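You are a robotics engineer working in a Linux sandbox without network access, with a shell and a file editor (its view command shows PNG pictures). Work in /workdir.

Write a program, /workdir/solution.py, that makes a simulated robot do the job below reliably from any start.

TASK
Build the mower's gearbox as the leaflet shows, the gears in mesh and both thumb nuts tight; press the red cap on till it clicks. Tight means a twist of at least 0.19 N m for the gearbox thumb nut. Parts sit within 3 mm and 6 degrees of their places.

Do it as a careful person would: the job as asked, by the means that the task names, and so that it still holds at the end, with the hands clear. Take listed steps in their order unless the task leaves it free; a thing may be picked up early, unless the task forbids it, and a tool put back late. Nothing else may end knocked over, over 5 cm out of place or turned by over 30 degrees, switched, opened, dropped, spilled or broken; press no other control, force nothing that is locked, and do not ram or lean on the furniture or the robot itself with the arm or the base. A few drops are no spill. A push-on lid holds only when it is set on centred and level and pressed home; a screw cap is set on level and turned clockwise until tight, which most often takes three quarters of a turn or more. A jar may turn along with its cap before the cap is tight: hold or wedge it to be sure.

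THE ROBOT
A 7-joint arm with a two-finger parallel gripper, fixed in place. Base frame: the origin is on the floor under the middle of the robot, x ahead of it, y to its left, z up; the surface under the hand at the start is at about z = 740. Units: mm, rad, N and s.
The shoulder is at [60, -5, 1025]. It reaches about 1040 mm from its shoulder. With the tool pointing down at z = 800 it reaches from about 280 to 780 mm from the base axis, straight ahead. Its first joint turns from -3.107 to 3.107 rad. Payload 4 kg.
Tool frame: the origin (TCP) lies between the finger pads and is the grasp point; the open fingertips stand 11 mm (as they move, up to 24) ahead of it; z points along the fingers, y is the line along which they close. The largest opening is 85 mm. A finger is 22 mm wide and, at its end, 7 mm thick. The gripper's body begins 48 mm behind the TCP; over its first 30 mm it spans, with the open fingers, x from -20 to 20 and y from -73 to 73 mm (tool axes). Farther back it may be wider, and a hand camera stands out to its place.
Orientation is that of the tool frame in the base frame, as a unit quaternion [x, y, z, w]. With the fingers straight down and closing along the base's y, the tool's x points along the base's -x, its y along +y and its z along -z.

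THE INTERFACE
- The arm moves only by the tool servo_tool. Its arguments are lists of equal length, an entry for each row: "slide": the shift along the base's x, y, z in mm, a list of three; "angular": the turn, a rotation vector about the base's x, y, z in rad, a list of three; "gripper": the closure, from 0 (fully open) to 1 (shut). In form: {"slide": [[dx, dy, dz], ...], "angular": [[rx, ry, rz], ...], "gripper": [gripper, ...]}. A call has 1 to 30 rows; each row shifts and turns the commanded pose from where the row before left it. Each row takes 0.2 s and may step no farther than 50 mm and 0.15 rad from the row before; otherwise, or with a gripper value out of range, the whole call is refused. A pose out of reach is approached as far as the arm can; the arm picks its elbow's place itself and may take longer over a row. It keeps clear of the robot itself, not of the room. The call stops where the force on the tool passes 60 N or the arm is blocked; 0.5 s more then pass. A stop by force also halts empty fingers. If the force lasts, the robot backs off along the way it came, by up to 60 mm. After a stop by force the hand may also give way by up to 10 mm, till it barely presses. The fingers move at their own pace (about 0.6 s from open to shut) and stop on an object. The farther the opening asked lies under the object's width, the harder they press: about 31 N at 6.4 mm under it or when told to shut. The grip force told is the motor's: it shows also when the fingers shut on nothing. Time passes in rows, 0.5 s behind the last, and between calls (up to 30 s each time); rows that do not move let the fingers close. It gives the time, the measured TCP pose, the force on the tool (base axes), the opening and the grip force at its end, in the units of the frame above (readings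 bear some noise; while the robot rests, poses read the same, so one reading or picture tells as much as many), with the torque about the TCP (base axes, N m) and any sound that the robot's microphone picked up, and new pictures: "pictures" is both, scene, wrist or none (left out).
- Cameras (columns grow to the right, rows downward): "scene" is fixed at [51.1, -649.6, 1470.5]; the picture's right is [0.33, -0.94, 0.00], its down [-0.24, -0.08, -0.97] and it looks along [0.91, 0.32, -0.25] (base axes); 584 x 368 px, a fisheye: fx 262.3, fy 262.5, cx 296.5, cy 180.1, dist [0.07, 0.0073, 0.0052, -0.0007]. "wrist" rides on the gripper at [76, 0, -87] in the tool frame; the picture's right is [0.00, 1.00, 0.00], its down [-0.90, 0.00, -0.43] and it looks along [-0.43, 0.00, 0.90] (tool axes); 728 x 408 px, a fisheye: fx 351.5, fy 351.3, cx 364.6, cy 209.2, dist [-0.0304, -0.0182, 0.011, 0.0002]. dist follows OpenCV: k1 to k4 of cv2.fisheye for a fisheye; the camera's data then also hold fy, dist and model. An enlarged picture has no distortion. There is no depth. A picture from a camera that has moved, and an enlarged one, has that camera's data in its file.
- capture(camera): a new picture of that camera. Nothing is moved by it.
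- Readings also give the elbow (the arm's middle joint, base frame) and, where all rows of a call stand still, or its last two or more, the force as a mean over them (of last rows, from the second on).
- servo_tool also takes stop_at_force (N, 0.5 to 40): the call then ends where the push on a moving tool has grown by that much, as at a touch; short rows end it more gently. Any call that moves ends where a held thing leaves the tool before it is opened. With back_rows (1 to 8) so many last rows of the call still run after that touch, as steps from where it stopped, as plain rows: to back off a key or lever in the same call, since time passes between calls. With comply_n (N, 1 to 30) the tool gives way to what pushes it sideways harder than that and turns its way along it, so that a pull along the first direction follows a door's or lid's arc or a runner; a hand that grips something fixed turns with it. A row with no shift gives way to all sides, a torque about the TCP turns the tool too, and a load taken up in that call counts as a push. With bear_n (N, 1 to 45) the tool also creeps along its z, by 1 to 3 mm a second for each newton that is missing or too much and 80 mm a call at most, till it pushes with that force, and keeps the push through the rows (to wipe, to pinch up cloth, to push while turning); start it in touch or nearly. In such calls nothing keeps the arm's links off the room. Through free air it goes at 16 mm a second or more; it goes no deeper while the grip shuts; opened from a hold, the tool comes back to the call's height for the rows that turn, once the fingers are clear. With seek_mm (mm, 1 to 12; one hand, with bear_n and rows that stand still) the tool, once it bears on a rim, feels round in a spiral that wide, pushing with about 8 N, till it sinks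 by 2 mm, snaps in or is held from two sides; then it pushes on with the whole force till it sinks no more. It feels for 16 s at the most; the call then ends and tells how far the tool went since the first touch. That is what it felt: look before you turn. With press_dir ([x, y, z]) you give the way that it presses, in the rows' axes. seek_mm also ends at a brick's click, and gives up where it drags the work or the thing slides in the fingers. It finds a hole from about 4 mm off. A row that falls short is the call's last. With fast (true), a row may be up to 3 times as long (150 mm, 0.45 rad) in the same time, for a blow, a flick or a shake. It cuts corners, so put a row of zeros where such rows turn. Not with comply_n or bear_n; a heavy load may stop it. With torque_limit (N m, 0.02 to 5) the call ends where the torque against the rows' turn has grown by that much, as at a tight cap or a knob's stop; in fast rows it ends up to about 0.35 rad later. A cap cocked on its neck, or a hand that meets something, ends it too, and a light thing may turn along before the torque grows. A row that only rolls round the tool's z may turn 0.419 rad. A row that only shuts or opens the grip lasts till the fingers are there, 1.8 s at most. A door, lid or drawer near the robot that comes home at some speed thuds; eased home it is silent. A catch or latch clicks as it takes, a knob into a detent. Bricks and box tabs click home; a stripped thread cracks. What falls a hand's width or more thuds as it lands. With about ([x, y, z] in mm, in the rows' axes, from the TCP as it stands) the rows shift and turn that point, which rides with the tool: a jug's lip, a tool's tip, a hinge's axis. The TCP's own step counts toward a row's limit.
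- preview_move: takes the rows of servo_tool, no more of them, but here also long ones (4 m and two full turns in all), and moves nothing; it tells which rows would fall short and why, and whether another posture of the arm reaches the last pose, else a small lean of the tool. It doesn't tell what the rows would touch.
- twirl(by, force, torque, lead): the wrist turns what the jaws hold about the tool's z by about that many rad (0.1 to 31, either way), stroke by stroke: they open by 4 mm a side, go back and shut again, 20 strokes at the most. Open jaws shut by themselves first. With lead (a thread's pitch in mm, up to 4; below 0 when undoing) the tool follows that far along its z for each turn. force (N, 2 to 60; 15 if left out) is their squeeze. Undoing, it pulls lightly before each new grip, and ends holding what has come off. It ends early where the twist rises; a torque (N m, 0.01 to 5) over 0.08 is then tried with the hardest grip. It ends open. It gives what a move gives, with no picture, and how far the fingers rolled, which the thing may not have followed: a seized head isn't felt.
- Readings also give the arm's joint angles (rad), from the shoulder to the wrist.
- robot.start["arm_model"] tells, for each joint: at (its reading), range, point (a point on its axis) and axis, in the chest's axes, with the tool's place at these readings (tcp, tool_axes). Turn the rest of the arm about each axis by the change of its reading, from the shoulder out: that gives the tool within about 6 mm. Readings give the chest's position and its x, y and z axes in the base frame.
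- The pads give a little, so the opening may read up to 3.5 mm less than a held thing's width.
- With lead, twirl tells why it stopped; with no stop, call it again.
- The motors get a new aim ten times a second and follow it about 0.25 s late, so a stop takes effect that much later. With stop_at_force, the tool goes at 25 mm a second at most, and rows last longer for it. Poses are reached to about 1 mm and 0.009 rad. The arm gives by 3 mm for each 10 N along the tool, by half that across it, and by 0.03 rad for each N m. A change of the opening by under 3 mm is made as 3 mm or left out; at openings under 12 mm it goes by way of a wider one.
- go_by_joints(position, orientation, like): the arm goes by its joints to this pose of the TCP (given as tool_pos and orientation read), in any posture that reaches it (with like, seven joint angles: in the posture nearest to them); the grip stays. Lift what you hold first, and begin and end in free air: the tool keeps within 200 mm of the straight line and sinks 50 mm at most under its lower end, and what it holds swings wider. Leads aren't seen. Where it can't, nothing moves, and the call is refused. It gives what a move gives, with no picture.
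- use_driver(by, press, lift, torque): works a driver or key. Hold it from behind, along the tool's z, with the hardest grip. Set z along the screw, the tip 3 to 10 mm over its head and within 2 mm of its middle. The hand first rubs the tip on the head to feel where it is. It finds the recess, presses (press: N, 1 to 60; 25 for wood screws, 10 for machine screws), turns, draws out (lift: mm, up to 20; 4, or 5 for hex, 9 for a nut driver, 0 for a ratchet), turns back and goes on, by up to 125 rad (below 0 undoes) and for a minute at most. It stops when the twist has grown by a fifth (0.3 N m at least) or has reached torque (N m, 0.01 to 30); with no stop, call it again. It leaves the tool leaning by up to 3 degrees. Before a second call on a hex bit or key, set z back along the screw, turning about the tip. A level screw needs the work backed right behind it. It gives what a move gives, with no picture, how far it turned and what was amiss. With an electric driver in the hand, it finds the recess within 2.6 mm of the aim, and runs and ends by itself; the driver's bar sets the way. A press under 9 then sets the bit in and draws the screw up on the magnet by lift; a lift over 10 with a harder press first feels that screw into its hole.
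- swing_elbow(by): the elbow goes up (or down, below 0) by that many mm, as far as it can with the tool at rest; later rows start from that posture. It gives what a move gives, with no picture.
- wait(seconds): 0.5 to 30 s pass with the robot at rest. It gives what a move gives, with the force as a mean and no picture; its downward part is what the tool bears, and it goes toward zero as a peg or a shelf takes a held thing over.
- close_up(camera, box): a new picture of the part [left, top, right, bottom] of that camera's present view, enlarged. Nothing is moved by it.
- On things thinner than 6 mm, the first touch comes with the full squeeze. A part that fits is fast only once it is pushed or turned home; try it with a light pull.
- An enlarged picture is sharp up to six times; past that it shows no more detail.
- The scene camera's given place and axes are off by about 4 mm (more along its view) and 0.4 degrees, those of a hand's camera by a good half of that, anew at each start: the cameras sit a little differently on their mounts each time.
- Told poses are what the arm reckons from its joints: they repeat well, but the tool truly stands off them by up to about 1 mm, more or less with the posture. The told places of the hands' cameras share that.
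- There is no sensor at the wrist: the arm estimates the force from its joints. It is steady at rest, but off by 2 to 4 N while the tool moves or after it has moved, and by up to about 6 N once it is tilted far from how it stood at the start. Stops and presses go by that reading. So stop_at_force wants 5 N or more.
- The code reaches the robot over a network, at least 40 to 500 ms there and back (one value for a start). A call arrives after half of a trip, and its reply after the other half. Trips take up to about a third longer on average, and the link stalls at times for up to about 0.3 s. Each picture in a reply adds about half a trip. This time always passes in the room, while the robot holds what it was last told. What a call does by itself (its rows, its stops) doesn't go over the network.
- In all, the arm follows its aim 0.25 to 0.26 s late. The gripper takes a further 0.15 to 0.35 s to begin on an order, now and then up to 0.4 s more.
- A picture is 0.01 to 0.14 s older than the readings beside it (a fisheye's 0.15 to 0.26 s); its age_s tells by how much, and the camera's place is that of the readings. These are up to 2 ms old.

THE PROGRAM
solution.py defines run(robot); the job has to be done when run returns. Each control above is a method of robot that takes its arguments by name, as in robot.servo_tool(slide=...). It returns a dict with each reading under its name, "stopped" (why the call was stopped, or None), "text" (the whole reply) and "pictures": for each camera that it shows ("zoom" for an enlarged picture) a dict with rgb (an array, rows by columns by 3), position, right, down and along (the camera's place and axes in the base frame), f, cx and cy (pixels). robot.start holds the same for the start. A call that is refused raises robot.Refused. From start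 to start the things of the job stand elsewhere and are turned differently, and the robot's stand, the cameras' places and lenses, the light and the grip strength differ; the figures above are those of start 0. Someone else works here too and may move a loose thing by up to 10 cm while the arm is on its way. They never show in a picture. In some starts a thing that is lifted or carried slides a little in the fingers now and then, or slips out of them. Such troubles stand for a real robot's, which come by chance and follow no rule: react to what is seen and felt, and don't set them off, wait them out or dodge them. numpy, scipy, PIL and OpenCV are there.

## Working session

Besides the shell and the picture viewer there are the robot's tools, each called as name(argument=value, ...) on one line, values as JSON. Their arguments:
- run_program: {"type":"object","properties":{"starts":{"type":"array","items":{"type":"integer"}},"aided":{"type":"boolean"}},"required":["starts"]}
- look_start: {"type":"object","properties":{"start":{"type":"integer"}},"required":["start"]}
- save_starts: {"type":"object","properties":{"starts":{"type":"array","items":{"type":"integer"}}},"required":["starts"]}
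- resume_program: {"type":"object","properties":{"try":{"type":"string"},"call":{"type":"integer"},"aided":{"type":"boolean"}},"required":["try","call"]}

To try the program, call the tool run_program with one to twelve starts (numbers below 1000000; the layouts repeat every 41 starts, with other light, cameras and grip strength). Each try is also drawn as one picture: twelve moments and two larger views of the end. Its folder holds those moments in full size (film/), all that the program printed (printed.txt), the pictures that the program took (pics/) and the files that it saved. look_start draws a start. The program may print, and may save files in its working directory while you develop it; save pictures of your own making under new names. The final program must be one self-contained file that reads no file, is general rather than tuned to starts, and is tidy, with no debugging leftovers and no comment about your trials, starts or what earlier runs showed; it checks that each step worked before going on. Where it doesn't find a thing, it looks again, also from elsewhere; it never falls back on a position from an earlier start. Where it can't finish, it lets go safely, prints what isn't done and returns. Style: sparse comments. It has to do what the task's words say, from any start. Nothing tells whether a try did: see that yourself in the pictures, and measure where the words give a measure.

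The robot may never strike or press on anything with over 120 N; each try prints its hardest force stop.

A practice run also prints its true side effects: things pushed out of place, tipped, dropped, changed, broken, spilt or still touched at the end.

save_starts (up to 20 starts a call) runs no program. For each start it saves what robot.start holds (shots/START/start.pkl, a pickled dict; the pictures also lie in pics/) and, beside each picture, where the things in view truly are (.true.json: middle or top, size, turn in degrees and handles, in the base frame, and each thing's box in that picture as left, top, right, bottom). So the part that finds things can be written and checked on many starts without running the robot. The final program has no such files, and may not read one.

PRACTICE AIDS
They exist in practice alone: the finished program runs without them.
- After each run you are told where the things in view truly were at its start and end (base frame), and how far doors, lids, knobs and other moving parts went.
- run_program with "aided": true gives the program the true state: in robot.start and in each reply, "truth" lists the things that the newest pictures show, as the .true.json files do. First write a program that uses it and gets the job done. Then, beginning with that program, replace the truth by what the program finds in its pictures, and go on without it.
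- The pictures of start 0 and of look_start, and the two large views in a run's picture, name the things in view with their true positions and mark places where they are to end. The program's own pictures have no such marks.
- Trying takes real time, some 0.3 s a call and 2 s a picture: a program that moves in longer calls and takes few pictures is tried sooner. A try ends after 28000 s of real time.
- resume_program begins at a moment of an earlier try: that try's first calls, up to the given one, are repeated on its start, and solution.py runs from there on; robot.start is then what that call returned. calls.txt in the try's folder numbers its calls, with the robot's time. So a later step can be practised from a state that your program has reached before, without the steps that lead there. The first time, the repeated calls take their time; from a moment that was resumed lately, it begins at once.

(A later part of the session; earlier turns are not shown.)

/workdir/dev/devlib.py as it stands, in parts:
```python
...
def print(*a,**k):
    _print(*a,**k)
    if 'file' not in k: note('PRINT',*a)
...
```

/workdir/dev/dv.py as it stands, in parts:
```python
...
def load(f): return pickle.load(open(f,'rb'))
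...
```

```bash
cd /workdir && cat dev/lg.sh dev/sm.sh dev/devlib.py | head -150; ls runs/039_start62 | head; grep -n "thumb nut" runs/039_start62/printed.txt | cut -c1-200 | tail -60
```

```text
#!/bin/bash
# lg.sh run [all] : tidied log; without 'all' only the notes and the stopped calls
f=$(ls -d /workdir/runs/$1*|head -1)/log.txt
s() { sed 's/ | joints allow[^|]*//; s/joints allow[^|]*//; s/; the commanded pose now lies on the row.s line, as far along as the tool got//; s/the force on the tool changed by as much as was asked/FORCE/; s/mean force: \[[^]]*\]//; s/ T \[[^]]*\]//; s/  */ /g' $f; }
if [ "$2" = all ]; then s; else s | grep -v -E '^> (take|locate|present|release|insert|settle|find_at|gather|inspect|angle_of|engage)|^< (gather|release|present)|^STATE' | awk '!/^ #/ || /twirl|bear_n|sound|click|thud|blocked|passed|left the/'; fi
#!/bin/bash
# sm.sh run : only the unusual events
for d in /workdir/runs/$1*; do r=$(basename $d); echo "#### $r"; /workdir/dev/lg.sh $r | grep -v -E "^ (phase|@)|^< (take|locate|find_at|settle True|insert True|inspect|angle_of|engage <|fetch|screw|put_aside True|overview|examine None <thumb)|^> (fetch|examine|put_aside|screw|hunt|overview)|twirl|heard: snap|^! |^PRINT The gear|missing \{\}" | awk '/^ sight/{s=$0; gsub(/[][]/," ",s); split(s,a," "); if (a[2]^2+a[4]^2<4 && a[6]^2<9 && a[9]>0.25) next} {print}' | cut -c1-${2:-175} | awk '/=====/{h=$0;next}{if(h)print h; h=""; print}' | head -${3:-30}; done
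import pickle,time,base64,zlib
LOG=open('log.txt','w')
def note(*a): print(*a,file=LOG,flush=True)
NAMES={'thumb nut':'thumb nut','bronze bushing':'bushing','belt pulley':'pulley','gearbox thumb nut':'thumb nut','gearbox cover':'cover','red shaft cap':'red cap','drilled block':'rack'}
W=[None]; NC=[0]
def hp(p): return W[0].housing.pose.inv(p) if W[0] and W[0].housing else np.array(p)
class Rec:
    """wraps robot, keeps truth, logs"""
    def __init__(s,robot): s.r=robot; s.truth=None; s.start=robot.start; s.Refused=robot.Refused
    def __getattr__(s,k):
        f=getattr(s.r,k)
        def g(**a):
            r=f(**a); NC[0]+=1
            if isinstance(r,dict) and r.get('truth') is not None and k=='close_up': s.truth=r['truth']
            if k!='close_up':
                o={x:y for x,y in a.items() if x not in('slide','angular','gripper')}
                d='%d rows %s %s g%.2f'%(len(a['slide']),np.sum(a['slide'],0).round(1),np.degrees(np.sum(a['angular'],0)).round(1),a['gripper'][-1]) if 'slide' in a else k
                extra=[l for l in r['text'].split('\n') if not l.startswith(('time','tool_pos','orientation','wrist_','grip_w','finger_f','joint ang','elbow','chest','truth'))]
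                note('  #%d t%.0f'%(NC[0],r['time']),d,o or '','->',hp(r['tool_pos']).round(1),'F',r['wrist_force'],'T',r['wrist_torque'],'w',r['grip_width'],r['finger_force'],' | '.join(extra)[:400])
            return r
        return g
_n=[0]
_look=Arm.look
def look(self,target,radius):
    v=_look(self,target,radius); name='v%03d'%_n[0]; _n[0]+=1; v.name=name
    cv2.imwrite(name+'.png',v.rgb[:,:,::-1])
    w=W[0]; g=getattr(w,'gripper',None)
    pickle.dump(dict(told=(v.told.p,v.told.R),f=v.f,middle=v.middle,tool=(v.tool.p,v.tool.R),opening=v.opening,truth=self.robot.truth,error=self.camera.error,cast=self.camera.cast,bench=self.camera.bench,t=self.reading['time'],
      state=state(w) if w else None, held=(g.held.kind,g.grip.p,g.grip.R) if g and g.held else None),open(name+'.pkl','wb'))
    note('  #%d look'%NC[0],name,hp(target).round(0))
    return v
Arm.look=look
np.set_printoptions(precision=2,suppress=True,linewidth=170)
def state(w):
    f=lambda L:[(t.kind,t.pose.p.tolist(),t.pose.R.tolist(),float(t.trust),bool(t.inspected)) for t in L]
    c=w.arm.camera
    return dict(fixed=f(w.fixed),loose=f(w.loose),error=c.error.tolist(),cast=c.cast.tolist(),bench=float(c.bench),shoulder=w.arm.shoulder.tolist(),closure=w.arm.closure,lens_at=w.arm.lens_at.tolist(),middles=list(map(float,w.gripper.middles)) if hasattr(w,'gripper') else [],n=_n[0],nc=NC[0],
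       lens={k:(v if k!='rgb' else v.shape) for k,v in w.arm.lens.items() if k in('rgb','f','cx','cy','dist')})
def restore(robot,s):
    arm=Arm.__new__(Arm); arm.robot=robot; arm.reading=robot.r.wait(seconds=0.5); arm.shoulder=np.array(s['shoulder']); arm.lens=dict(s['lens']); arm.lens['rgb']=np.zeros(arm.lens['rgb'])
    arm.camera=Camera(); arm.camera.mount(np.array(s['error'])); arm.camera.cast=np.array(s['cast'],np.float32); arm.camera.bench=s['bench']; arm.closure=s['closure']; arm.at_rest=True; arm.clicked=False; arm.lens_at=np.array(s.get('lens_at',(76,0,-88)))
    w=World(arm)
    def f(L):
        out=[]
        for k,p,R,t,i in L: out.append(Thing(k,Pose(p,np.array(R)),t)); out[-1].inspected=i
        return out
    w.fixed=f(s['fixed']); w.loose=f(s['loose']); w.housing=w.fixed[0]; _n[0]=s['n']; NC[0]=s['nc']+1; W[0]=w
    return w
def save_state(w,name): pickle.dump(state(w),open('state_%s.pkl'%name,'wb')); note('STATE',name,'call',NC[0])
def truth_of(th):
    T=W[0].arm.robot.truth or []
    c=[(np.linalg.norm(th.centre-t['centre']),t) for t in T if NAMES.get(t['name'],t['name'])==th.kind]
    if not c: return 'no truth'
    t=min(c,key=lambda x:x[0])[1]
    return 'true %s tilt %s z %s yaw %.0f'%(hp(t['centre']).round(1),t['tilt'],t['foot_top_z'],t['yaw']-np.degrees(W[0].housing.pose.yaw))
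def show(x):
    if isinstance(x,Thing): return '<%s %s tilt %.0f trust %.2f>'%(x.kind,hp(x.centre).round(1),np.degrees(x.tilt),x.trust)
    if isinstance(x,Pose): return '<P %s>'%hp(x.p).round(1)
    if isinstance(x,View): return getattr(x,'name','view')
    if isinstance(x,(list,tuple)): return '['+' '.join(show(y) for y in x[:6])+']'
    if isinstance(x,Seat): return x.kind
    if isinstance(x,Plan): return '<plan %.2f lean %.0f x %.0f holdcost %.2f open %.0f>'%(x.cost,np.degrees(x.hold.lean)*np.sign(-x.hold.pose.axis[0]),x.hold.pose(x.hold.middle)[0],x.hold.cost,x.opening)
    if isinstance(x,(float,np.floating)): return '%.2f'%x
    if isinstance(x,np.ndarray): return str(x.round(3)) if x.size<8 else 'arr'
    if isinstance(x,np.bool_): return str(x)
    return str(x)[:40] if isinstance(x,(str,int,bool,type(None))) else type(x).__name__
def trace(cls,*names):
    for n in names:
        def mk(f,n):
            def g(self,*a,**k):
                note('>',n,*[show(x) for x in a]); t=time.time()
                try: r=f(self,*a,**k)
                except Exception as e: note('!',n,repr(e)); raise
                th=[x for x in a if isinstance(x,Thing)]
                note('<',n,show(r),*([show(th[0]),truth_of(th[0])] if th else []),'%.0fs'%(time.time()-t)); return r
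            return g
        setattr(cls,n,mk(getattr(cls,n),n))
trace(World,'inspect','examine','hunt','gather','overview','circuit')
trace(Gripper,'take','locate','release')
trace(Porter,'fetch','put_aside','make_room','clear','put_back','uncover','dislodge','shift_cover')
trace(Builder,'present','insert','engage','screw','find_at','settle','angle_of')
_sight=Gripper.sight
def sight(self,view):
    g0=self.grip; _sight(self,view); v=score([view],self.held.model,self.held.pose,self.world.fixed)[0]
    note('  sight',(self.grip(self.zone)-g0(self.zone)).round(1),np.degrees(rotvec_of(self.grip.R@g0.R.T)).round(1),'score %.2f'%v,show(self.held),truth_of(self.held))
Gripper.sight=sight
_lower=Builder.lower
def lower(self,pose,z,*a,**k):
    _lower(self,pose,z,*a,**k); g=self.gripper; note('  @ lower to %.1f: height %.1f off'%(z,g.height),(g.carried(g.foot)-pose(g.foot))[:2].round(1),'rot',np.degrees(rotvec_of(g.carried.R@pose.R.T)).round(1))
Builder.lower=lower
_phase=phase
def phase(views,thing,lines,count,others=()):
    a,c=_phase(views,thing,lines,count,others); note('  phase',thing.kind,count,'%.1f contrast %.2f'%(np.degrees(a+thing.pose.yaw-W[0].housing.pose.yaw)%(360/count),c),truth_of(thing)); return a,c
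_install=Builder.install
def install(self,seat,again):
    k=SEATS.index(seat)
    if not again: note('=====',k,seat.kind,'t',self.arm.reading['time'])
    try: _install(self,seat,again)
    except Failed: raise
    except Exception as e: note('BUG',__import__('traceback').format_exc()); _print('BUG',repr(e)); raise SystemExit
    save_state(self.world,'%02d'%(k+1))
Builder.install=install
_print=print
def print(*a,**k):
    _print(*a,**k)
    if 'file' not in k: note('PRINT',*a)
_binit=Builder.__init__
def binit(self,world): _binit(self,world); W[0]=world; world.gripper=self.gripper
Builder.__init__=binit
def resume(robot):
    robot=Rec(robot); w=restore(robot,STATE); b=Builder(w); b.gripper.middles=list(STATE.get('middles',[])); return w,b
calls.txt
film
film.png
log.txt
pics
printed.txt
solution.py
state_00.pkl
state_01.pkl
state_02.pkl
5:Trouble: the thumb nut slipped out of the fingers.
6:Trouble: there is no way to take the thumb nut.
7:GIVE UP thumb nut
```

```bash
cd /workdir && dev/lg.sh 039_start62 all | awk '/DROP.*thumb/{f=1} f' | grep -v -E "^ #.*(rows|look)" | cut -c1-220 | head -90
```

```text
DROP thumb nut [-161. -133. 887.] row 2 of 11
! insert Lost('the thumb nut slipped out of the fingers')
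PRINT Trouble: the thumb nut slipped out of the fingers.
> settle thumb nut
> find_at thumb nut False
 #935 t1996 swing_elbow {'by': 150} -> [-161.3 -133.3 956.3] F [-1.0, 0.4, -1.4] w 0.0 31.0 out of reach, approached as far as the arm can: row 1
< find_at None 9s
< settle False 9s
> gather thumb nut 2
> hunt thumb nut [v195 v196] [79]
< hunt [] 14s
> hunt thumb nut [v195 v196] [0 180]
< hunt [<thumb nut [-71.9 -65.5 764. ] tilt 0 trust 0.27>] 4s
> examine <thumb nut [-71.9 -65.5 764. ] tilt 0 trust 0.27> thumb nut
 #953 t2041 swing_elbow {'by': 150} -> [-55.7 -54.8 885.3] F [0.2, 1.2, 0.5] w 85.1 0.1 out of reach, approached as far as the arm can: row 1
 #957 t2050 swing_elbow {'by': 150} -> [-86.9 -78.6 885.5] F [-0.6, 0.1, 0.2] w 85.1 0.0 out of reach, approached as far as the arm can: row 1
< examine None <thumb nut [-70.7 -68.1 764. ] tilt 0 trust 0.07> no truth 24s
> overview
 #960 t2063 swing_elbow {'by': 150} -> [-86.5 -79.3 850.1] F [-0.3, 0.6, 1.1] w 85.1 0.0 out of reach, approached as far as the arm can: row 1
 #971 t2083 swing_elbow {'by': 150} -> [ 326.6 -184.1 1136.9] F [-0.1, 1.0, -0.9] w 85.1 0.0 out of reach, approached as far as the arm can: row 1
 #974 t2086 swing_elbow {'by': 150} -> [ 326.5 -184. 1137. ] F [-1.0, 1.4, -1.2] w 85.1 0.1 out of reach, approached as far as the arm can: row 1
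 #976 t2090 swing_elbow {'by': 150} -> [ 569.5 -173.3 1136.7] F [-0.7, 1.4, -0.2] w 85.1 0.0 out of reach, approached as far as the arm can: row 1
 #979 t2093 swing_elbow {'by': 150} -> [ 570.2 -172.4 1136.9] F [-0.4, -0.2, 0.0] w 85.1 0.0 out of reach, approached as far as the arm can: row 1
 #981 t2096 swing_elbow {'by': 150} -> [ 510.5 15.1 1103.8] F [-0.2, 1.9, -2.1] w 85.1 0.0 out of reach, approached as far as the arm can: row 1
< overview [v199 v200 v201 v202 v203 v204] 23s
> hunt thumb nut [v199 v200 v201 v202 v203 v204] [79]
< hunt [<thumb nut [371.4 -76.8 775.8] tilt 79 trust 0.28> <thumb nut [ 70.4 84.9 751.8] tilt 79 trust 0.23> <thumb nut [121.3 89.1 751.8] tilt 79 trust 0.23>] 37s
> examine <thumb nut [371.4 -76.8 775.8] tilt 79 trust 0.28> thumb nut
 #1000 t2156 swing_elbow {'by': 150} -> [351.9 -75.2 862.7] F [0.0, 0.5, 0.2] w 85.1 0.1 out of reach, approached as far as the arm can: row 1
< examine None <thumb nut [367.7 -81. 779.3] tilt 67 trust 0.08> no truth 18s
> examine <thumb nut [ 70.4 84.9 751.8] tilt 79 trust 0.23> thumb nut
< examine None <thumb nut [ 62.2 95.3 759.8] tilt 79 trust 0.07> no truth 22s
> examine <thumb nut [121.3 89.1 751.8] tilt 79 trust 0.23> thumb nut
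 #1010 t2191 swing_elbow {'by': 150} -> [124.3 90.2 914.1] F [-0.6, 0.9, 1.1] w 85.1 0.1 out of reach, approached as far as the arm can: row 1
 #1014 t2200 swing_elbow {'by': 150} -> [119.1 88.3 912.9] F [-0.3, -0.1, 1.6] w 85.1 0.0 out of reach, approached as far as the arm can: row 1
< examine None <thumb nut [121.3 89.1 751.8] tilt 79 trust 0.00> no truth 32s
> hunt thumb nut [v199 v200 v201 v202 v203 v204] [0 180]
< hunt [<thumb nut [263.4 65.5 771. ] tilt 0 trust 0.33> <thumb nut [-63.2 66. 771. ] tilt 0 trust 0.33> <thumb nut [-71.9 -65.5 764. ] tilt 0 trust 0.32>] 10s
> examine <thumb nut [263.4 65.5 771. ] tilt 0 trust 0.33> thumb nut
 #1017 t2220 swing_elbow {'by': 150} -> [118.2 87.5 878.6] F [-0.1, -0.1, 1.2] w 85.1 0.1 out of reach, approached as far as the arm can: row 1
 #1022 t2235 swing_elbow {'by': 150} -> [260.9 65.4 897.6] F [0.2, 0.2, 0.6] w 85.1 0.1 out of reach, approached as far as the arm can: row 1
< examine None <thumb nut [268.8 65.2 771. ] tilt 0 trust 0.11> no truth 23s
> examine <thumb nut [-63.2 66. 771. ] tilt 0 trust 0.33> thumb nut
 #1025 t2247 swing_elbow {'by': 150} -> [260.5 64.3 897.7] F [-0.4, -0.2, 0.4] w 85.1 0.1 out of reach, approached as far as the arm can: row 1
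 #1030 t2261 swing_elbow {'by': 150} -> [-82.6 68.7 892.7] F [0.2, -1.0, 1.3] w 85.1 0.0 out of reach, approached as far as the arm can: row 1
< examine None <thumb nut [-67.6 67.3 771. ] tilt 0 trust 0.10> no truth 19s
> examine <thumb nut [-71.9 -65.5 764. ] tilt 0 trust 0.32> thumb nut
 #1033 t2275 swing_elbow {'by': 150} -> [-84.3 68.5 857.3] F [-0.3, -0.1, 0.9] w 85.1 0.1 out of reach, approached as far as the arm can: row 1
 #1036 t2285 swing_elbow {'by': 150} -> [-55.2 -54.1 920.3] F [-0.4, 1.0, -0.1] w 85.1 0.0 out of reach, approached as far as the arm can: row 1
 #1040 t2295 swing_elbow {'by': 150} -> [-86.7 -79.4 885.3] F [-0.5, -0.5, 2.0] w 85.1 0.0 out of reach, approached as far as the arm can: row 1
< examine None <thumb nut [-71.3 -67.7 764. ] tilt 0 trust 0.08> no truth 29s
> circuit
 #1043 t2307 swing_elbow {'by': 150} -> [-86.6 -78.9 850.5] F [-0.2, 0.1, 2.0] w 85.1 0.1 out of reach, approached as far as the arm can: row 1
 #1045 t2315 swing_elbow {'by': 150} -> [-49.2 -99.4 944.9] F [-0.3, 0.6, 0.2] w 85.1 0.1 out of reach, approached as far as the arm can: row 1
 #1048 t2318 swing_elbow {'by': 150} -> [-49. -99.4 944.9] F [-1.3, 0.7, 0.3] w 85.1 0.0 out of reach, approached as far as the arm can: row 1
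 #1051 t2330 swing_elbow {'by': 150} -> [119.1 -99.3 945.9] F [-0.7, 0.7, -0.3] w 85.1 0.1 out of reach, approached as far as the arm can: row 1
 #1054 t2333 swing_elbow {'by': 150} -> [119. -99.4 944.8] F [0.3, 2.0, 0.6] w 85.1 0.0 out of reach, approached as far as the arm can: row 1
 #1056 t2336 swing_elbow {'by': 150} -> [248.6 -99.7 945.5] F [-0.7, 1.0, -0.2] w 85.1 0.1 out of reach, approached as far as the arm can: row 1
 #1059 t2339 swing_elbow {'by': 150} -> [248.5 -98.5 944.6] F [0.4, 0.6, 0.3] w 85.1 0.0 out of reach, approached as far as the arm can: row 1
 #1067 t2353 swing_elbow {'by': 150} -> [230.1 -52.5 941.7] F [0.0, 1.5, -0.1] w 85.1 0.1 out of reach, approached as far as the arm can: row 1
 #1070 t2356 swing_elbow {'by': 150} -> [230.1 -52.5 941.7] F [-0.2, 1.4, -0.2] w 85.1 0.1 out of reach, approached as far as the arm can: row 1
 #1072 t2362 swing_elbow {'by': 150} -> [-39.6 70.8 949.2] F [0.5, 0.4, -0.2] w 85.1 0.2 out of reach, approached as far as the arm can: row 1
 #1075 t2365 swing_elbow {'by': 150} -> [-40.1 72. 949. ] F [-0.7, 0.1, -0.3] w 85.1 0.1 out of reach, approached as far as the arm can: row 1
 #1077 t2367 swing_elbow {'by': 150} -> [ 94.3 75.1 949.4] F [-0.2, -0.1, -0.1] w 85.1 0.0 out of reach, approached as far as the arm can: row 1
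 #1080 t2370 swing_elbow {'by': 150} -> [ 94.3 75.1 949.5] F [-0.4, 0.0, -0.1] w 85.1 0.1 out of reach, approached as far as the arm can: row 1
 #1082 t2374 swing_elbow {'by': 150} -> [220.1 71.7 948.3] F [0.6, 1.3, 0.4] w 85.1 0.0 out of reach, approached as far as the arm can: row 1
< circuit [v221 v222 v223 v224 v225 v226] 32s
> hunt thumb nut [v221 v222 v223 v224 v225 v226] [79]
< hunt [<thumb nut [ 21.6 74.4 759.8] tilt 79 trust 0.27> <thumb nut [ 11. 72.3 759.8] tilt 79 trust 0.25> <thumb nut [-48.4 55.4 759.8] tilt 79 trust 0.23>] 33s
> examine <thumb nut [ 21.6 74.4 759.8] tilt 79 trust 0.27> thumb nut
< examine None <thumb nut [ 42.9 76.2 759.8] tilt 79 trust 0.15> no truth 28s
> examine <thumb nut [ 11. 72.3 759.8] tilt 79 trust 0.25> thumb nut
< examine None <thumb nut [ 11.6 88.3 756. ] tilt 0 trust 0.14> no truth 18s
> examine <thumb nut [-48.4 55.4 759.8] tilt 79 trust 0.23> thumb nut
< examine None <thumb nut [-41.1 67.9 764. ] tilt 0 trust 0.15> no truth 18s
> hunt thumb nut [v221 v222 v223 v224 v225 v226] [0 180]
< hunt [<thumb nut [-67.5 70.3 764. ] tilt 0 trust 0.25> <thumb nut [263.4 35.8 764. ] tilt 0 trust 0.22> <thumb nut [267.5 -70.3 764. ] tilt 0 trust 0.21>] 6s
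> examine <thumb nut [-67.5 70.3 764. ] tilt 0 trust 0.25> thumb nut
 #1105 t2480 swing_elbow {'by': 150} -> [-62.9 89.8 920.7] F [-0.4, 1.5, 0.7] w 85.1 0.2 out of reach, approached as far as the arm can: row 1
 #1108 t2484 swing_elbow {'by': 150} -> [-63.5 89.6 850.2] F [-0.5, 0.0, 0.6] w 85.1 0.1 out of reach, approached as far as the arm can: row 1
 #1111 t2495 swing_elbow {'by': 150} -> [-86.4 73. 885.5] F [-0.2, 0.5, 1.0] w 85.1 0.1 out of reach, approached as far as the arm can: row 1
< examine None <thumb nut [-61.8 55.9 765.9] tilt 160 trust 0.07> no truth 35s
> examine <thumb nut [263.4 35.8 764. ] tilt 0 trust 0.22> thumb nut
< examine None <thumb nut [262.7 41.1 761.2] tilt 71 trust 0.14> no truth 25s
> examine <thumb nut [267.5 -70.3 764. ] tilt 0 trust 0.21> thumb nut
 #1121 t2537 swing_elbow {'by': 150} -> [279.8 -84.5 886.2] F [-0.4, 0.4, 1.7] w 85.1 0.1 out of reach, approached as far as the arm can: row 1
 #1125 t2547 swing_elbow {'by': 150} -> [252.3 -57.7 885.4] F [-0.7, 0.9, 0.2] w 85.1 0.1 out of reach, approached as far as the arm can: row 1
< examine None <thumb nut [269.7 -69.6 764. ] tilt 0 trust 0.07> no truth 23s
> overview
 #1128 t2559 swing_elbow {'by': 150} -> [252.3 -57.5 850.2] F [-0.9, 0.5, 1.6] w 85.1 0.0 out of reach, approached as far as the arm can: row 1
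```

```bash
cd /workdir && dev/lg.sh 039_start62 all | awk '/DROP.*thumb/{f=1} f' | grep -v -E "^ #" | grep -v -E "^> |hunt|examine None.*trust 0\.[01]" | cut -c1-220 | head -90; dev/lg.sh 039_start62 all | awk '/DROP.*thumb/{f=1} f' | grep -E "thud|sound|heard" | cut -c1-250 | head; dev/lg.sh 039_start62 all | grep -B8 "DROP.*thumb" | cut -c1-220
```

```text
DROP thumb nut [-161. -133. 887.] row 2 of 11
! insert Lost('the thumb nut slipped out of the fingers')
PRINT Trouble: the thumb nut slipped out of the fingers.
< find_at None 9s
< settle False 9s
< overview [v199 v200 v201 v202 v203 v204] 23s
< circuit [v221 v222 v223 v224 v225 v226] 32s
< overview [v242 v243 v244 v245 v246 v247] 31s
< gather [<thumb nut [ 49.8 93.7 751.3] tilt 80 trust 0.52>] 678s
< gather [<thumb nut [ 49.8 93.7 751.3] tilt 80 trust 0.52>] 0s
< inspect [v262] <thumb nut [ 50.4 94.1 751.4] tilt 80 trust 0.62> no truth 6s
< put_aside False <thumb nut [ 50.4 94.1 751.8] tilt 80 trust 0.62> no truth 3s
< make_room False <thumb nut [ 50.4 94.1 751.8] tilt 80 trust 0.62> no truth 0s
< shift_cover False 0s
< examine None <thumb nut [ 72.3 110.6 756. ] tilt 180 trust 0.67> no truth 18s
< dislodge True <thumb nut [ 72.3 110.6 756. ] tilt 180 trust 0.67> no truth 33s
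< gather [<thumb nut [ 72.3 110.6 756. ] tilt 180 trust 0.67>] 0s
< inspect [v265] <thumb nut [ 72.7 110.4 756. ] tilt 180 trust 0.71> no truth 5s
< put_aside False <thumb nut [ 72.7 110.4 756. ] tilt 180 trust 0.71> no truth 4s
< make_room False <thumb nut [ 72.7 110.4 756. ] tilt 180 trust 0.71> no truth 0s
< shift_cover False 0s
< examine None <thumb nut [ 73.4 110. 756. ] tilt 180 trust 0.72> no truth 16s
< dislodge True <thumb nut [ 73.4 110. 756. ] tilt 180 trust 0.72> no truth 30s
< gather [<thumb nut [ 73.4 110. 756. ] tilt 180 trust 0.72>] 0s
< inspect [v268] <thumb nut [ 73.7 110.1 756. ] tilt 180 trust 0.71> no truth 5s
< put_aside False <thumb nut [ 73.7 110.1 756. ] tilt 180 trust 0.71> no truth 5s
< make_room False <thumb nut [ 73.7 110.1 756. ] tilt 180 trust 0.71> no truth 0s
< shift_cover False 0s
< examine None <thumb nut [ 73.8 109.5 756. ] tilt 180 trust 0.71> no truth 14s
< dislodge True <thumb nut [ 73.8 109.5 756. ] tilt 180 trust 0.71> no truth 26s
< overview [v297 v298 v299 v300 v301 v302] 25s
< circuit [v315 v316 v317 v318 v319 v320] 26s
< overview [v336 v337 v338 v339 v340 v341] 24s
< gather [<thumb nut [ 73.2 109.5 756. ] tilt 180 trust 0.81>] 726s
< inspect [v352] <thumb nut [ 74.1 109.4 756. ] tilt 180 trust 0.69> no truth 5s
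< put_aside False <thumb nut [ 74.1 109.4 756. ] tilt 180 trust 0.69> no truth 2s
< make_room False <thumb nut [ 74.1 109.4 756. ] tilt 180 trust 0.69> no truth 0s
< shift_cover False 0s
< examine None <thumb nut [ 54.3 120.1 756. ] tilt 180 trust 0.66> no truth 10s
< dislodge True <thumb nut [ 54.3 120.1 756. ] tilt 180 trust 0.66> no truth 22s
< gather [<thumb nut [ 54.3 120.1 756. ] tilt 180 trust 0.66>] 0s
< inspect [v355] <thumb nut [ 54.7 120.1 756. ] tilt 180 trust 0.65> no truth 5s
< put_aside False <thumb nut [ 54.7 120.1 756. ] tilt 180 trust 0.65> no truth 2s
< make_room False <thumb nut [ 54.7 120.1 756. ] tilt 180 trust 0.65> no truth 0s
< shift_cover False 0s
< examine None <thumb nut [ 30.8 121.2 756. ] tilt 180 trust 0.72> no truth 17s
< dislodge True <thumb nut [ 30.8 121.2 756. ] tilt 180 trust 0.72> no truth 27s
< gather [<thumb nut [ 30.8 121.2 756. ] tilt 180 trust 0.72>] 0s
< inspect [v358] <thumb nut [ 30.6 121.3 756. ] tilt 180 trust 0.64> no truth 5s
< put_aside False <thumb nut [ 30.6 121.3 756. ] tilt 180 trust 0.64> no truth 2s
< make_room False <thumb nut [ 30.6 121.3 756. ] tilt 180 trust 0.64> no truth 0s
< shift_cover False 0s
< examine None <thumb nut [ 51.9 119.5 756. ] tilt 180 trust 0.70> no truth 15s
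< dislodge True <thumb nut [ 51.9 119.5 756. ] tilt 180 trust 0.70> no truth 28s
< gather [<thumb nut [ 51.9 119.5 756. ] tilt 180 trust 0.70>] 0s
< inspect [v361] <thumb nut [ 51.2 119.4 756. ] tilt 180 trust 0.66> no truth 5s
< put_aside False <thumb nut [ 51.2 119.4 756. ] tilt 180 trust 0.66> no truth 4s
< make_room False <thumb nut [ 51.2 119.4 756. ] tilt 180 trust 0.66> no truth 0s
< shift_cover False 0s
< examine None <thumb nut [ 26.7 119.8 756. ] tilt 180 trust 0.75> no truth 19s
< dislodge True <thumb nut [ 26.7 119.8 756. ] tilt 180 trust 0.75> no truth 34s
< gather [<thumb nut [ 26.7 119.8 756. ] tilt 180 trust 0.75>] 0s
< inspect [v364] <thumb nut [ 26.6 119.7 756. ] tilt 180 trust 0.66> no truth 5s
< put_aside False <thumb nut [ 26.6 119.7 756. ] tilt 180 trust 0.66> no truth 5s
< make_room False <thumb nut [ 26.6 119.7 756. ] tilt 180 trust 0.66> no truth 0s
< shift_cover False 0s
< examine None <thumb nut [ 1.4 120.7 756. ] tilt 180 trust 0.66> no truth 13s
< dislodge True <thumb nut [ 1.4 120.7 756. ] tilt 180 trust 0.66> no truth 24s
! fetch Failed('there is no way to take the thumb nut')
PRINT Trouble: there is no way to take the thumb nut.
< find_at None 9s
< settle False 9s
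< overview [v397 v398 v399 v400 v401 v402] 22s
< circuit [v413 v414 v415 v416 v417 v418] 27s
< overview [v434 v435 v436 v437 v438 v439] 26s
< gather [<thumb nut [ 0.9 120.6 756. ] tilt 180 trust 0.93>] 744s
< gather [<thumb nut [ 0.9 120.6 756. ] tilt 180 trust 0.93>] 0s
< inspect [v450] <thumb nut [ 1.1 120.4 756. ] tilt 180 trust 0.67> no truth 8s
< locate None <thumb nut [ 0.7 120.7 756. ] tilt 180 trust 0.67> no truth 0s
< locate None <thumb nut [ -1.1 120.3 756. ] tilt 180 trust 0.67> no truth 0s
< take None <thumb nut [ -0.4 120.5 755.9] tilt 180 trust 0.67> no truth 9s
 sight [-0.9 0.5 0.4] [-0. 0.2 0. ] score 0.65 <thumb nut [-180.4 -39.6 784.9] tilt 104 trust 0.67> no truth
< release <thumb nut [-179.6 -38.8 757.9] tilt 104 trust 0.67> 1s
< put_aside True <thumb nut [-180. -40. 756.1] tilt 105 trust 0.67> no truth 26s
< examine None <thumb nut [-176.4 -33.1 751.8] tilt 79 trust 0.65> no truth 10s
< gather [<thumb nut [-176.4 -33.1 751.8] tilt 79 trust 0.65>] 10s
< inspect [v456] <thumb nut [-176.1 -32.8 751.7] tilt 79 trust 0.57> no truth 4s
< locate None <thumb nut [-175.6 -33.2 751.8] tilt 80 trust 0.57> no truth 0s
< locate None <thumb nut [-175.4 -33.2 751.8] tilt 80 trust 0.57> no truth 0s
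< take None <thumb nut [-175.5 -33.2 751.7] tilt 80 trust 0.57> no truth 9s
< locate None <thumb nut [-200.4 -219.8 756. ] tilt 0 trust 0.48> no truth 1s
 #930 t1988 3 rows [0. 0. 0.] [0. 0. 0.] g1.00 -> [-200.9 -219.9 784.6] F [-0.4, 0.9, 1.5] w 26.0 38.0 
 #931 t1989 5 rows [ 0. 0. 25.] [ 0. 0. -0.] g1.00 -> [-200.4 -219.3 809.8] F [0.2, 0.0, 0.8] w 26.0 37.5 
< take None <thumb nut [-200.2 -219.5 756.3] tilt 0 trust 0.48> no truth 8s
< fetch 0.00 137s
> insert thumb nut 0.00 []
 #932 t1991 6 rows [88.9 33.8 77.3] [ -0. 0. -16.7] g0.58 -> [-161. -132.9 886.9] F [-0.4, -0.3, -0.4] w 36.4 0.0 | heard: thud
 #933 t1993 3 rows [0. 0. 0.] [0. 0. 0.] g1.00 -> [-161.2 -133.4 886.9] F [-0.7, 0.2, 0.5] w 0.0 30.5 | heard: thud, thud, thud, thud
DROP thumb nut [-161. -133. 887.] row 2 of 11
```

View /workdir/runs/039_start62/film.png

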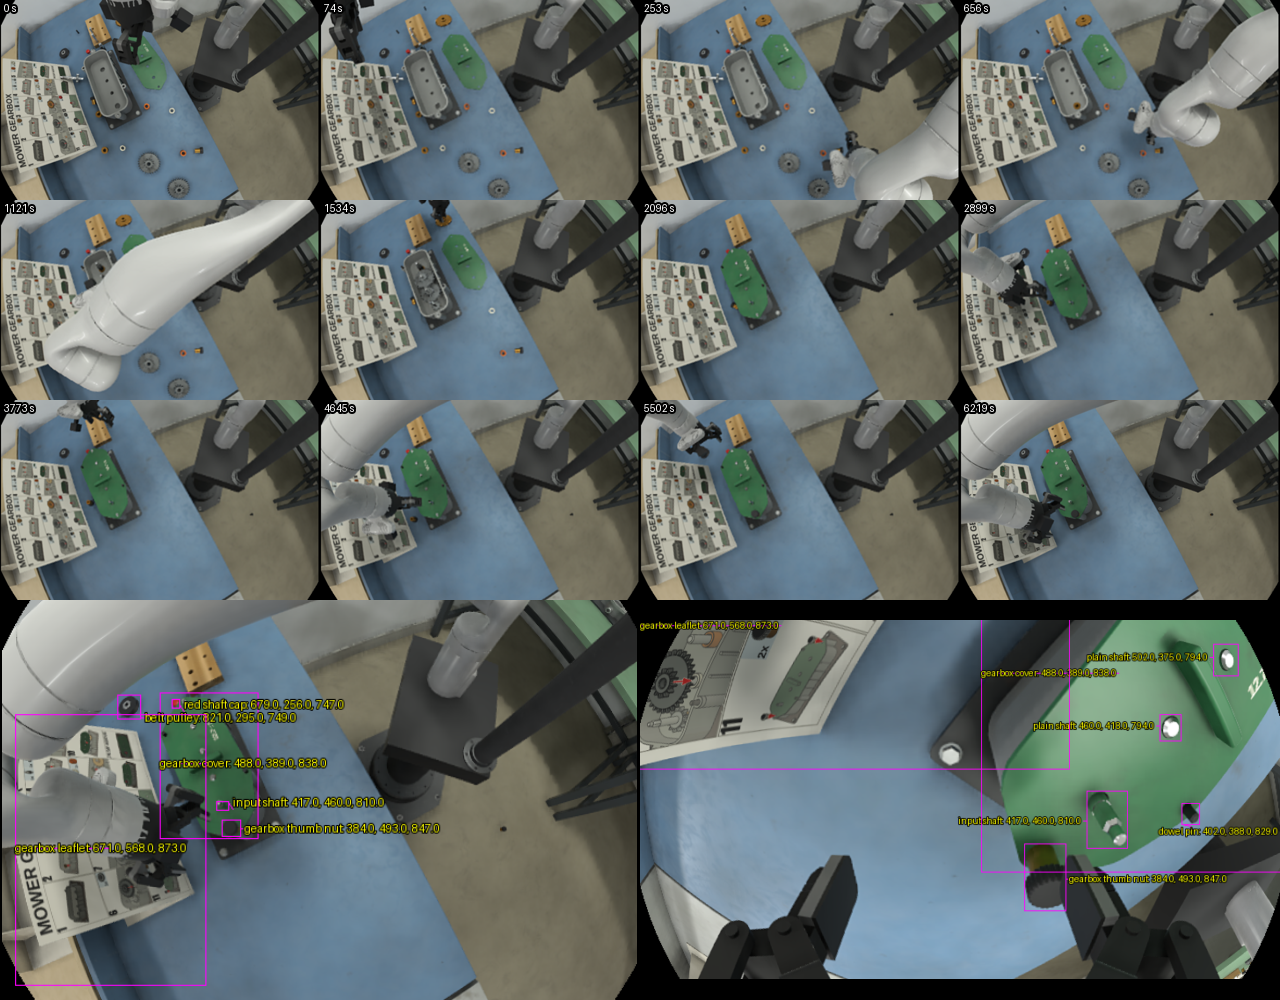

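```bash
cd /workdir && dev/lg.sh 039_start62 all | grep -E "thumb nut|=====" | grep -v -E "hunt|examine" | awk '/DROP.*thumb/{exit} {print}' | cut -c1-200 | tail -40; cat runs/039_start62/printed.txt | cut -c1-300
```

```text
< put_aside False <thumb nut [ 75.2 91.4 752. ] tilt 78 trust 0.52> no truth 3s
> make_room [534.16 471.94 751.98] <thumb nut [ 75.2 91.4 752. ] tilt 78 trust 0.52>
< make_room False <thumb nut [ 75.2 91.4 752. ] tilt 78 trust 0.52> no truth 0s
> dislodge <thumb nut [ 75.2 91.4 752. ] tilt 78 trust 0.52>
< dislodge True <thumb nut [ 75.5 98.6 751.4] tilt 80 trust 0.56> no truth 41s
> gather thumb nut 1
< gather [<thumb nut [ 75.5 98.6 751.4] tilt 80 trust 0.56> <thumb nut [-302.9 -203. 751.5] tilt 79 trust 0.66>] 0s
> inspect <thumb nut [ 75.5 98.6 751.4] tilt 80 trust 0.56>
< inspect [v182] <thumb nut [ 75.9 98.5 751.4] tilt 81 trust 0.55> no truth 5s
> put_aside <thumb nut [ 75.9 98.5 751.9] tilt 81 trust 0.55> Site
< put_aside False <thumb nut [ 75.9 98.5 751.9] tilt 81 trust 0.55> no truth 8s
> make_room [539.76 476.46 751.89] <thumb nut [ 75.9 98.5 751.9] tilt 81 trust 0.55>
< make_room False <thumb nut [ 75.9 98.5 751.9] tilt 81 trust 0.55> no truth 0s
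> dislodge <thumb nut [ 75.9 98.5 751.9] tilt 81 trust 0.55>
< dislodge True <thumb nut [ 50.1 94.1 751.8] tilt 79 trust 0.59> no truth 39s
> gather thumb nut 1
< gather [<thumb nut [ 50.1 94.1 751.8] tilt 79 trust 0.59> <thumb nut [-302.9 -203. 751.5] tilt 79 trust 0.66>] 0s
> inspect <thumb nut [-302.9 -203. 751.5] tilt 79 trust 0.66>
< inspect [v185] <thumb nut [-303. -202.9 751.5] tilt 79 trust 0.57> no truth 5s
> put_aside <thumb nut [-303. -202.9 751.7] tilt 79 trust 0.57> Site
> take <thumb nut [-303. -202.9 751.7] tilt 79 trust 0.57> <plan 1.60 lean 42 x 0 holdcost 0.27 open 41>
> locate <thumb nut [-303. -202.9 751.7] tilt 79 trust 0.57> [v186]
< locate None <thumb nut [-302.7 -203.2 751.9] tilt 79 trust 0.57> no truth 0s
> locate <thumb nut [-302.7 -203.2 751.9] tilt 79 trust 0.57> [v187]
< locate None <thumb nut [-302.3 -202.9 751.9] tilt 79 trust 0.57> no truth 0s
< take None <thumb nut [-302.3 -203. 752. ] tilt 80 trust 0.57> no truth 8s
 sight [-0.4 -0. -0. ] [ 0.1 0.3 -0.1] score 0.72 <thumb nut [-200. -220.4 785.9] tilt 0 trust 0.57> no truth
< release <thumb nut [-200.6 -220.1 756.4] tilt 0 trust 0.57> 1s
< put_aside True <thumb nut [-200. -220. 756.] tilt 0 trust 0.57> no truth 20s
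> gather thumb nut 1
< gather [<thumb nut [ 50.1 94.1 751.8] tilt 79 trust 0.59> <thumb nut [-200. -220. 756.] tilt 0 trust 0.57>] 0s
> inspect <thumb nut [-200. -220. 756.] tilt 0 trust 0.57>
< inspect [v189] <thumb nut [-200.6 -219.8 756. ] tilt 0 trust 0.48> no truth 4s
> take <thumb nut [-200.6 -219.8 756. ] tilt 0 trust 0.48> <plan 0.67 lean 0 x 0 holdcost 0.30 open 41>
> locate <thumb nut [-200.6 -219.8 756. ] tilt 0 trust 0.48> [v190]
< locate None <thumb nut [-199.9 -219.7 756. ] tilt 0 trust 0.48> no truth 0s
> locate <thumb nut [-199.9 -219.7 756. ] tilt 0 trust 0.48> [v191]
< locate None <thumb nut [-200.4 -219.8 756. ] tilt 0 trust 0.48> no truth 1s
< take None <thumb nut [-200.2 -219.5 756.3] tilt 0 trust 0.48> no truth 8s
> insert thumb nut 0.00 []
Trouble: the bushing slipped out of the fingers.
Trouble: the double gear slipped out of the fingers.
Trouble: the double gear slipped out of the fingers.
Trouble: the cover slipped out of the fingers.
Trouble: the thumb nut slipped out of the fingers.
Trouble: there is no way to take the thumb nut.
GIVE UP thumb nut
```

```bash
cd /workdir && dev/lg.sh 039_start62 all | grep -E "thumb nut|=====|DROP" | grep -v -E "hunt" | cut -c1-200 | head -50; python - <<'E'
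import pickle,numpy as np
for n in ('00','05','10','15'):
    try: s=pickle.load(open('/workdir/runs/039_start62/state_%s.pkl'%n,'rb'))
    except Exception as e: print(e); continue
    H=s['fixed'][0]; p=np.array(H[1]); R=np.array(H[2])
    print(n,'shoulder',(R.T@(np.array(s['shoulder'])-p)).round(0),[(k,(R.T@(np.array(q)-p)).round(0).tolist()) for k,q,_,t,i in s['loose'] if k=='thumb nut'])
E
```

```text
> gather thumb nut 2
> inspect <thumb nut [ 75.1 91.6 751.8] tilt 79 trust 0.52>
< inspect [v021] <thumb nut [ 75.4 91.6 751.7] tilt 79 trust 0.52> no truth 28s
> inspect <thumb nut [-303.2 -203.7 751.8] tilt 79 trust 0.58>
< inspect [v022] <thumb nut [-302.8 -203. 751.8] tilt 79 trust 0.60> no truth 5s
> examine <thumb nut [ 75.4 91.6 751.7] tilt 79 trust 0.52> thumb nut
< examine None <thumb nut [ 75.7 91.7 751.7] tilt 80 trust 0.55> no truth 25s
> examine <thumb nut [-302.8 -203. 751.8] tilt 79 trust 0.60> thumb nut
< examine None <thumb nut [-302.6 -203.2 751.3] tilt 79 trust 0.68> no truth 19s
< gather [<thumb nut [ 75.7 91.7 751.7] tilt 80 trust 0.55> <thumb nut [-302.6 -203.2 751.3] tilt 79 trust 0.68>] 77s
===== 0 bushing t 247.0
===== 1 bushing t 304.9
DROP bushing [180. -1. 908.] row 6 of 10
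> examine <thumb nut [ 74.8 91.6 751.8] tilt 80 trust 0.50> bushing
< examine None <thumb nut [ 75.5 91.5 751.7] tilt 80 trust 0.55> no truth 23s
> examine <thumb nut [-302.6 -203.2 751.3] tilt 79 trust 0.68> bushing
< examine None <thumb nut [-302.7 -203.1 751.3] tilt 79 trust 0.69> no truth 14s
===== 2 dowel pin t 680.8
===== 3 dowel pin t 731.9
===== 4 plain shaft t 776.2
===== 5 plain shaft t 820.4
===== 6 output shaft t 864.1
===== 7 input shaft t 911.2
===== 8 short spacer t 1130.6
===== 9 long spacer t 1182.4
===== 10 double gear t 1237.2
DROP double gear [-111. 16. 939.] row 5 of 14
===== 11 double gear t 1365.1
DROP double gear [-71. 30. 938.] row 11 of 21
===== 12 bronze gear t 1494.2
===== 13 long spacer t 1561.8
===== 14 short spacer t 1628.9
===== 15 cover t 1678.1
DROP cover [ 125. -111. 940.] row 3 of 10
===== 16 thumb nut t 1801.5
> fetch thumb nut <P [-47. 0. 831.]> 0
> gather thumb nut 1
< gather [<thumb nut [ 74.9 91.5 751.7] tilt 79 trust 0.54> <thumb nut [-302.9 -203. 751.5] tilt 79 trust 0.66>] 0s
> inspect <thumb nut [ 74.9 91.5 751.7] tilt 79 trust 0.54>
< inspect [v179] <thumb nut [ 75.2 91.4 751.6] tilt 78 trust 0.52> no truth 3s
> put_aside <thumb nut [ 75.2 91.4 752. ] tilt 78 trust 0.52> Site
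< put_aside False <thumb nut [ 75.2 91.4 752. ] tilt 78 trust 0.52> no truth 3s
> make_room [534.16 471.94 751.98] <thumb nut [ 75.2 91.4 752. ] tilt 78 trust 0.52>
< make_room False <thumb nut [ 75.2 91.4 752. ] tilt 78 trust 0.52> no truth 0s
> dislodge <thumb nut [ 75.2 91.4 752. ] tilt 78 trust 0.52>
> examine <thumb nut [ 63.5 98.1 752. ] tilt 78 trust 0.52> thumb nut
< examine None <thumb nut [ 75.5 98.6 751.4] tilt 80 trust 0.56> no truth 30s
< dislodge True <thumb nut [ 75.5 98.6 751.4] tilt 80 trust 0.56> no truth 41s
> gather thumb nut 1
< gather [<thumb nut [ 75.5 98.6 751.4] tilt 80 trust 0.56> <thumb nut [-302.9 -203. 751.5] tilt 79 trust 0.66>] 0s
00 shoulder [  73. -578. 1025.] [('thumb nut', [60.0, 95.0, 749.0]), ('thumb nut', [-296.0, -189.0, 748.0])]
05 shoulder [  73. -578. 1025.] [('thumb nut', [60.0, 95.0, 749.0]), ('thumb nut', [-296.0, -189.0, 748.0])]
10 shoulder [  73. -578. 1025.] [('thumb nut', [60.0, 95.0, 749.0]), ('thumb nut', [-296.0, -189.0, 748.0])]
15 shoulder [  73. -578. 1025.] [('thumb nut', [60.0, 95.0, 749.0]), ('thumb nut', [-297.0, -189.0, 749.0])]
```

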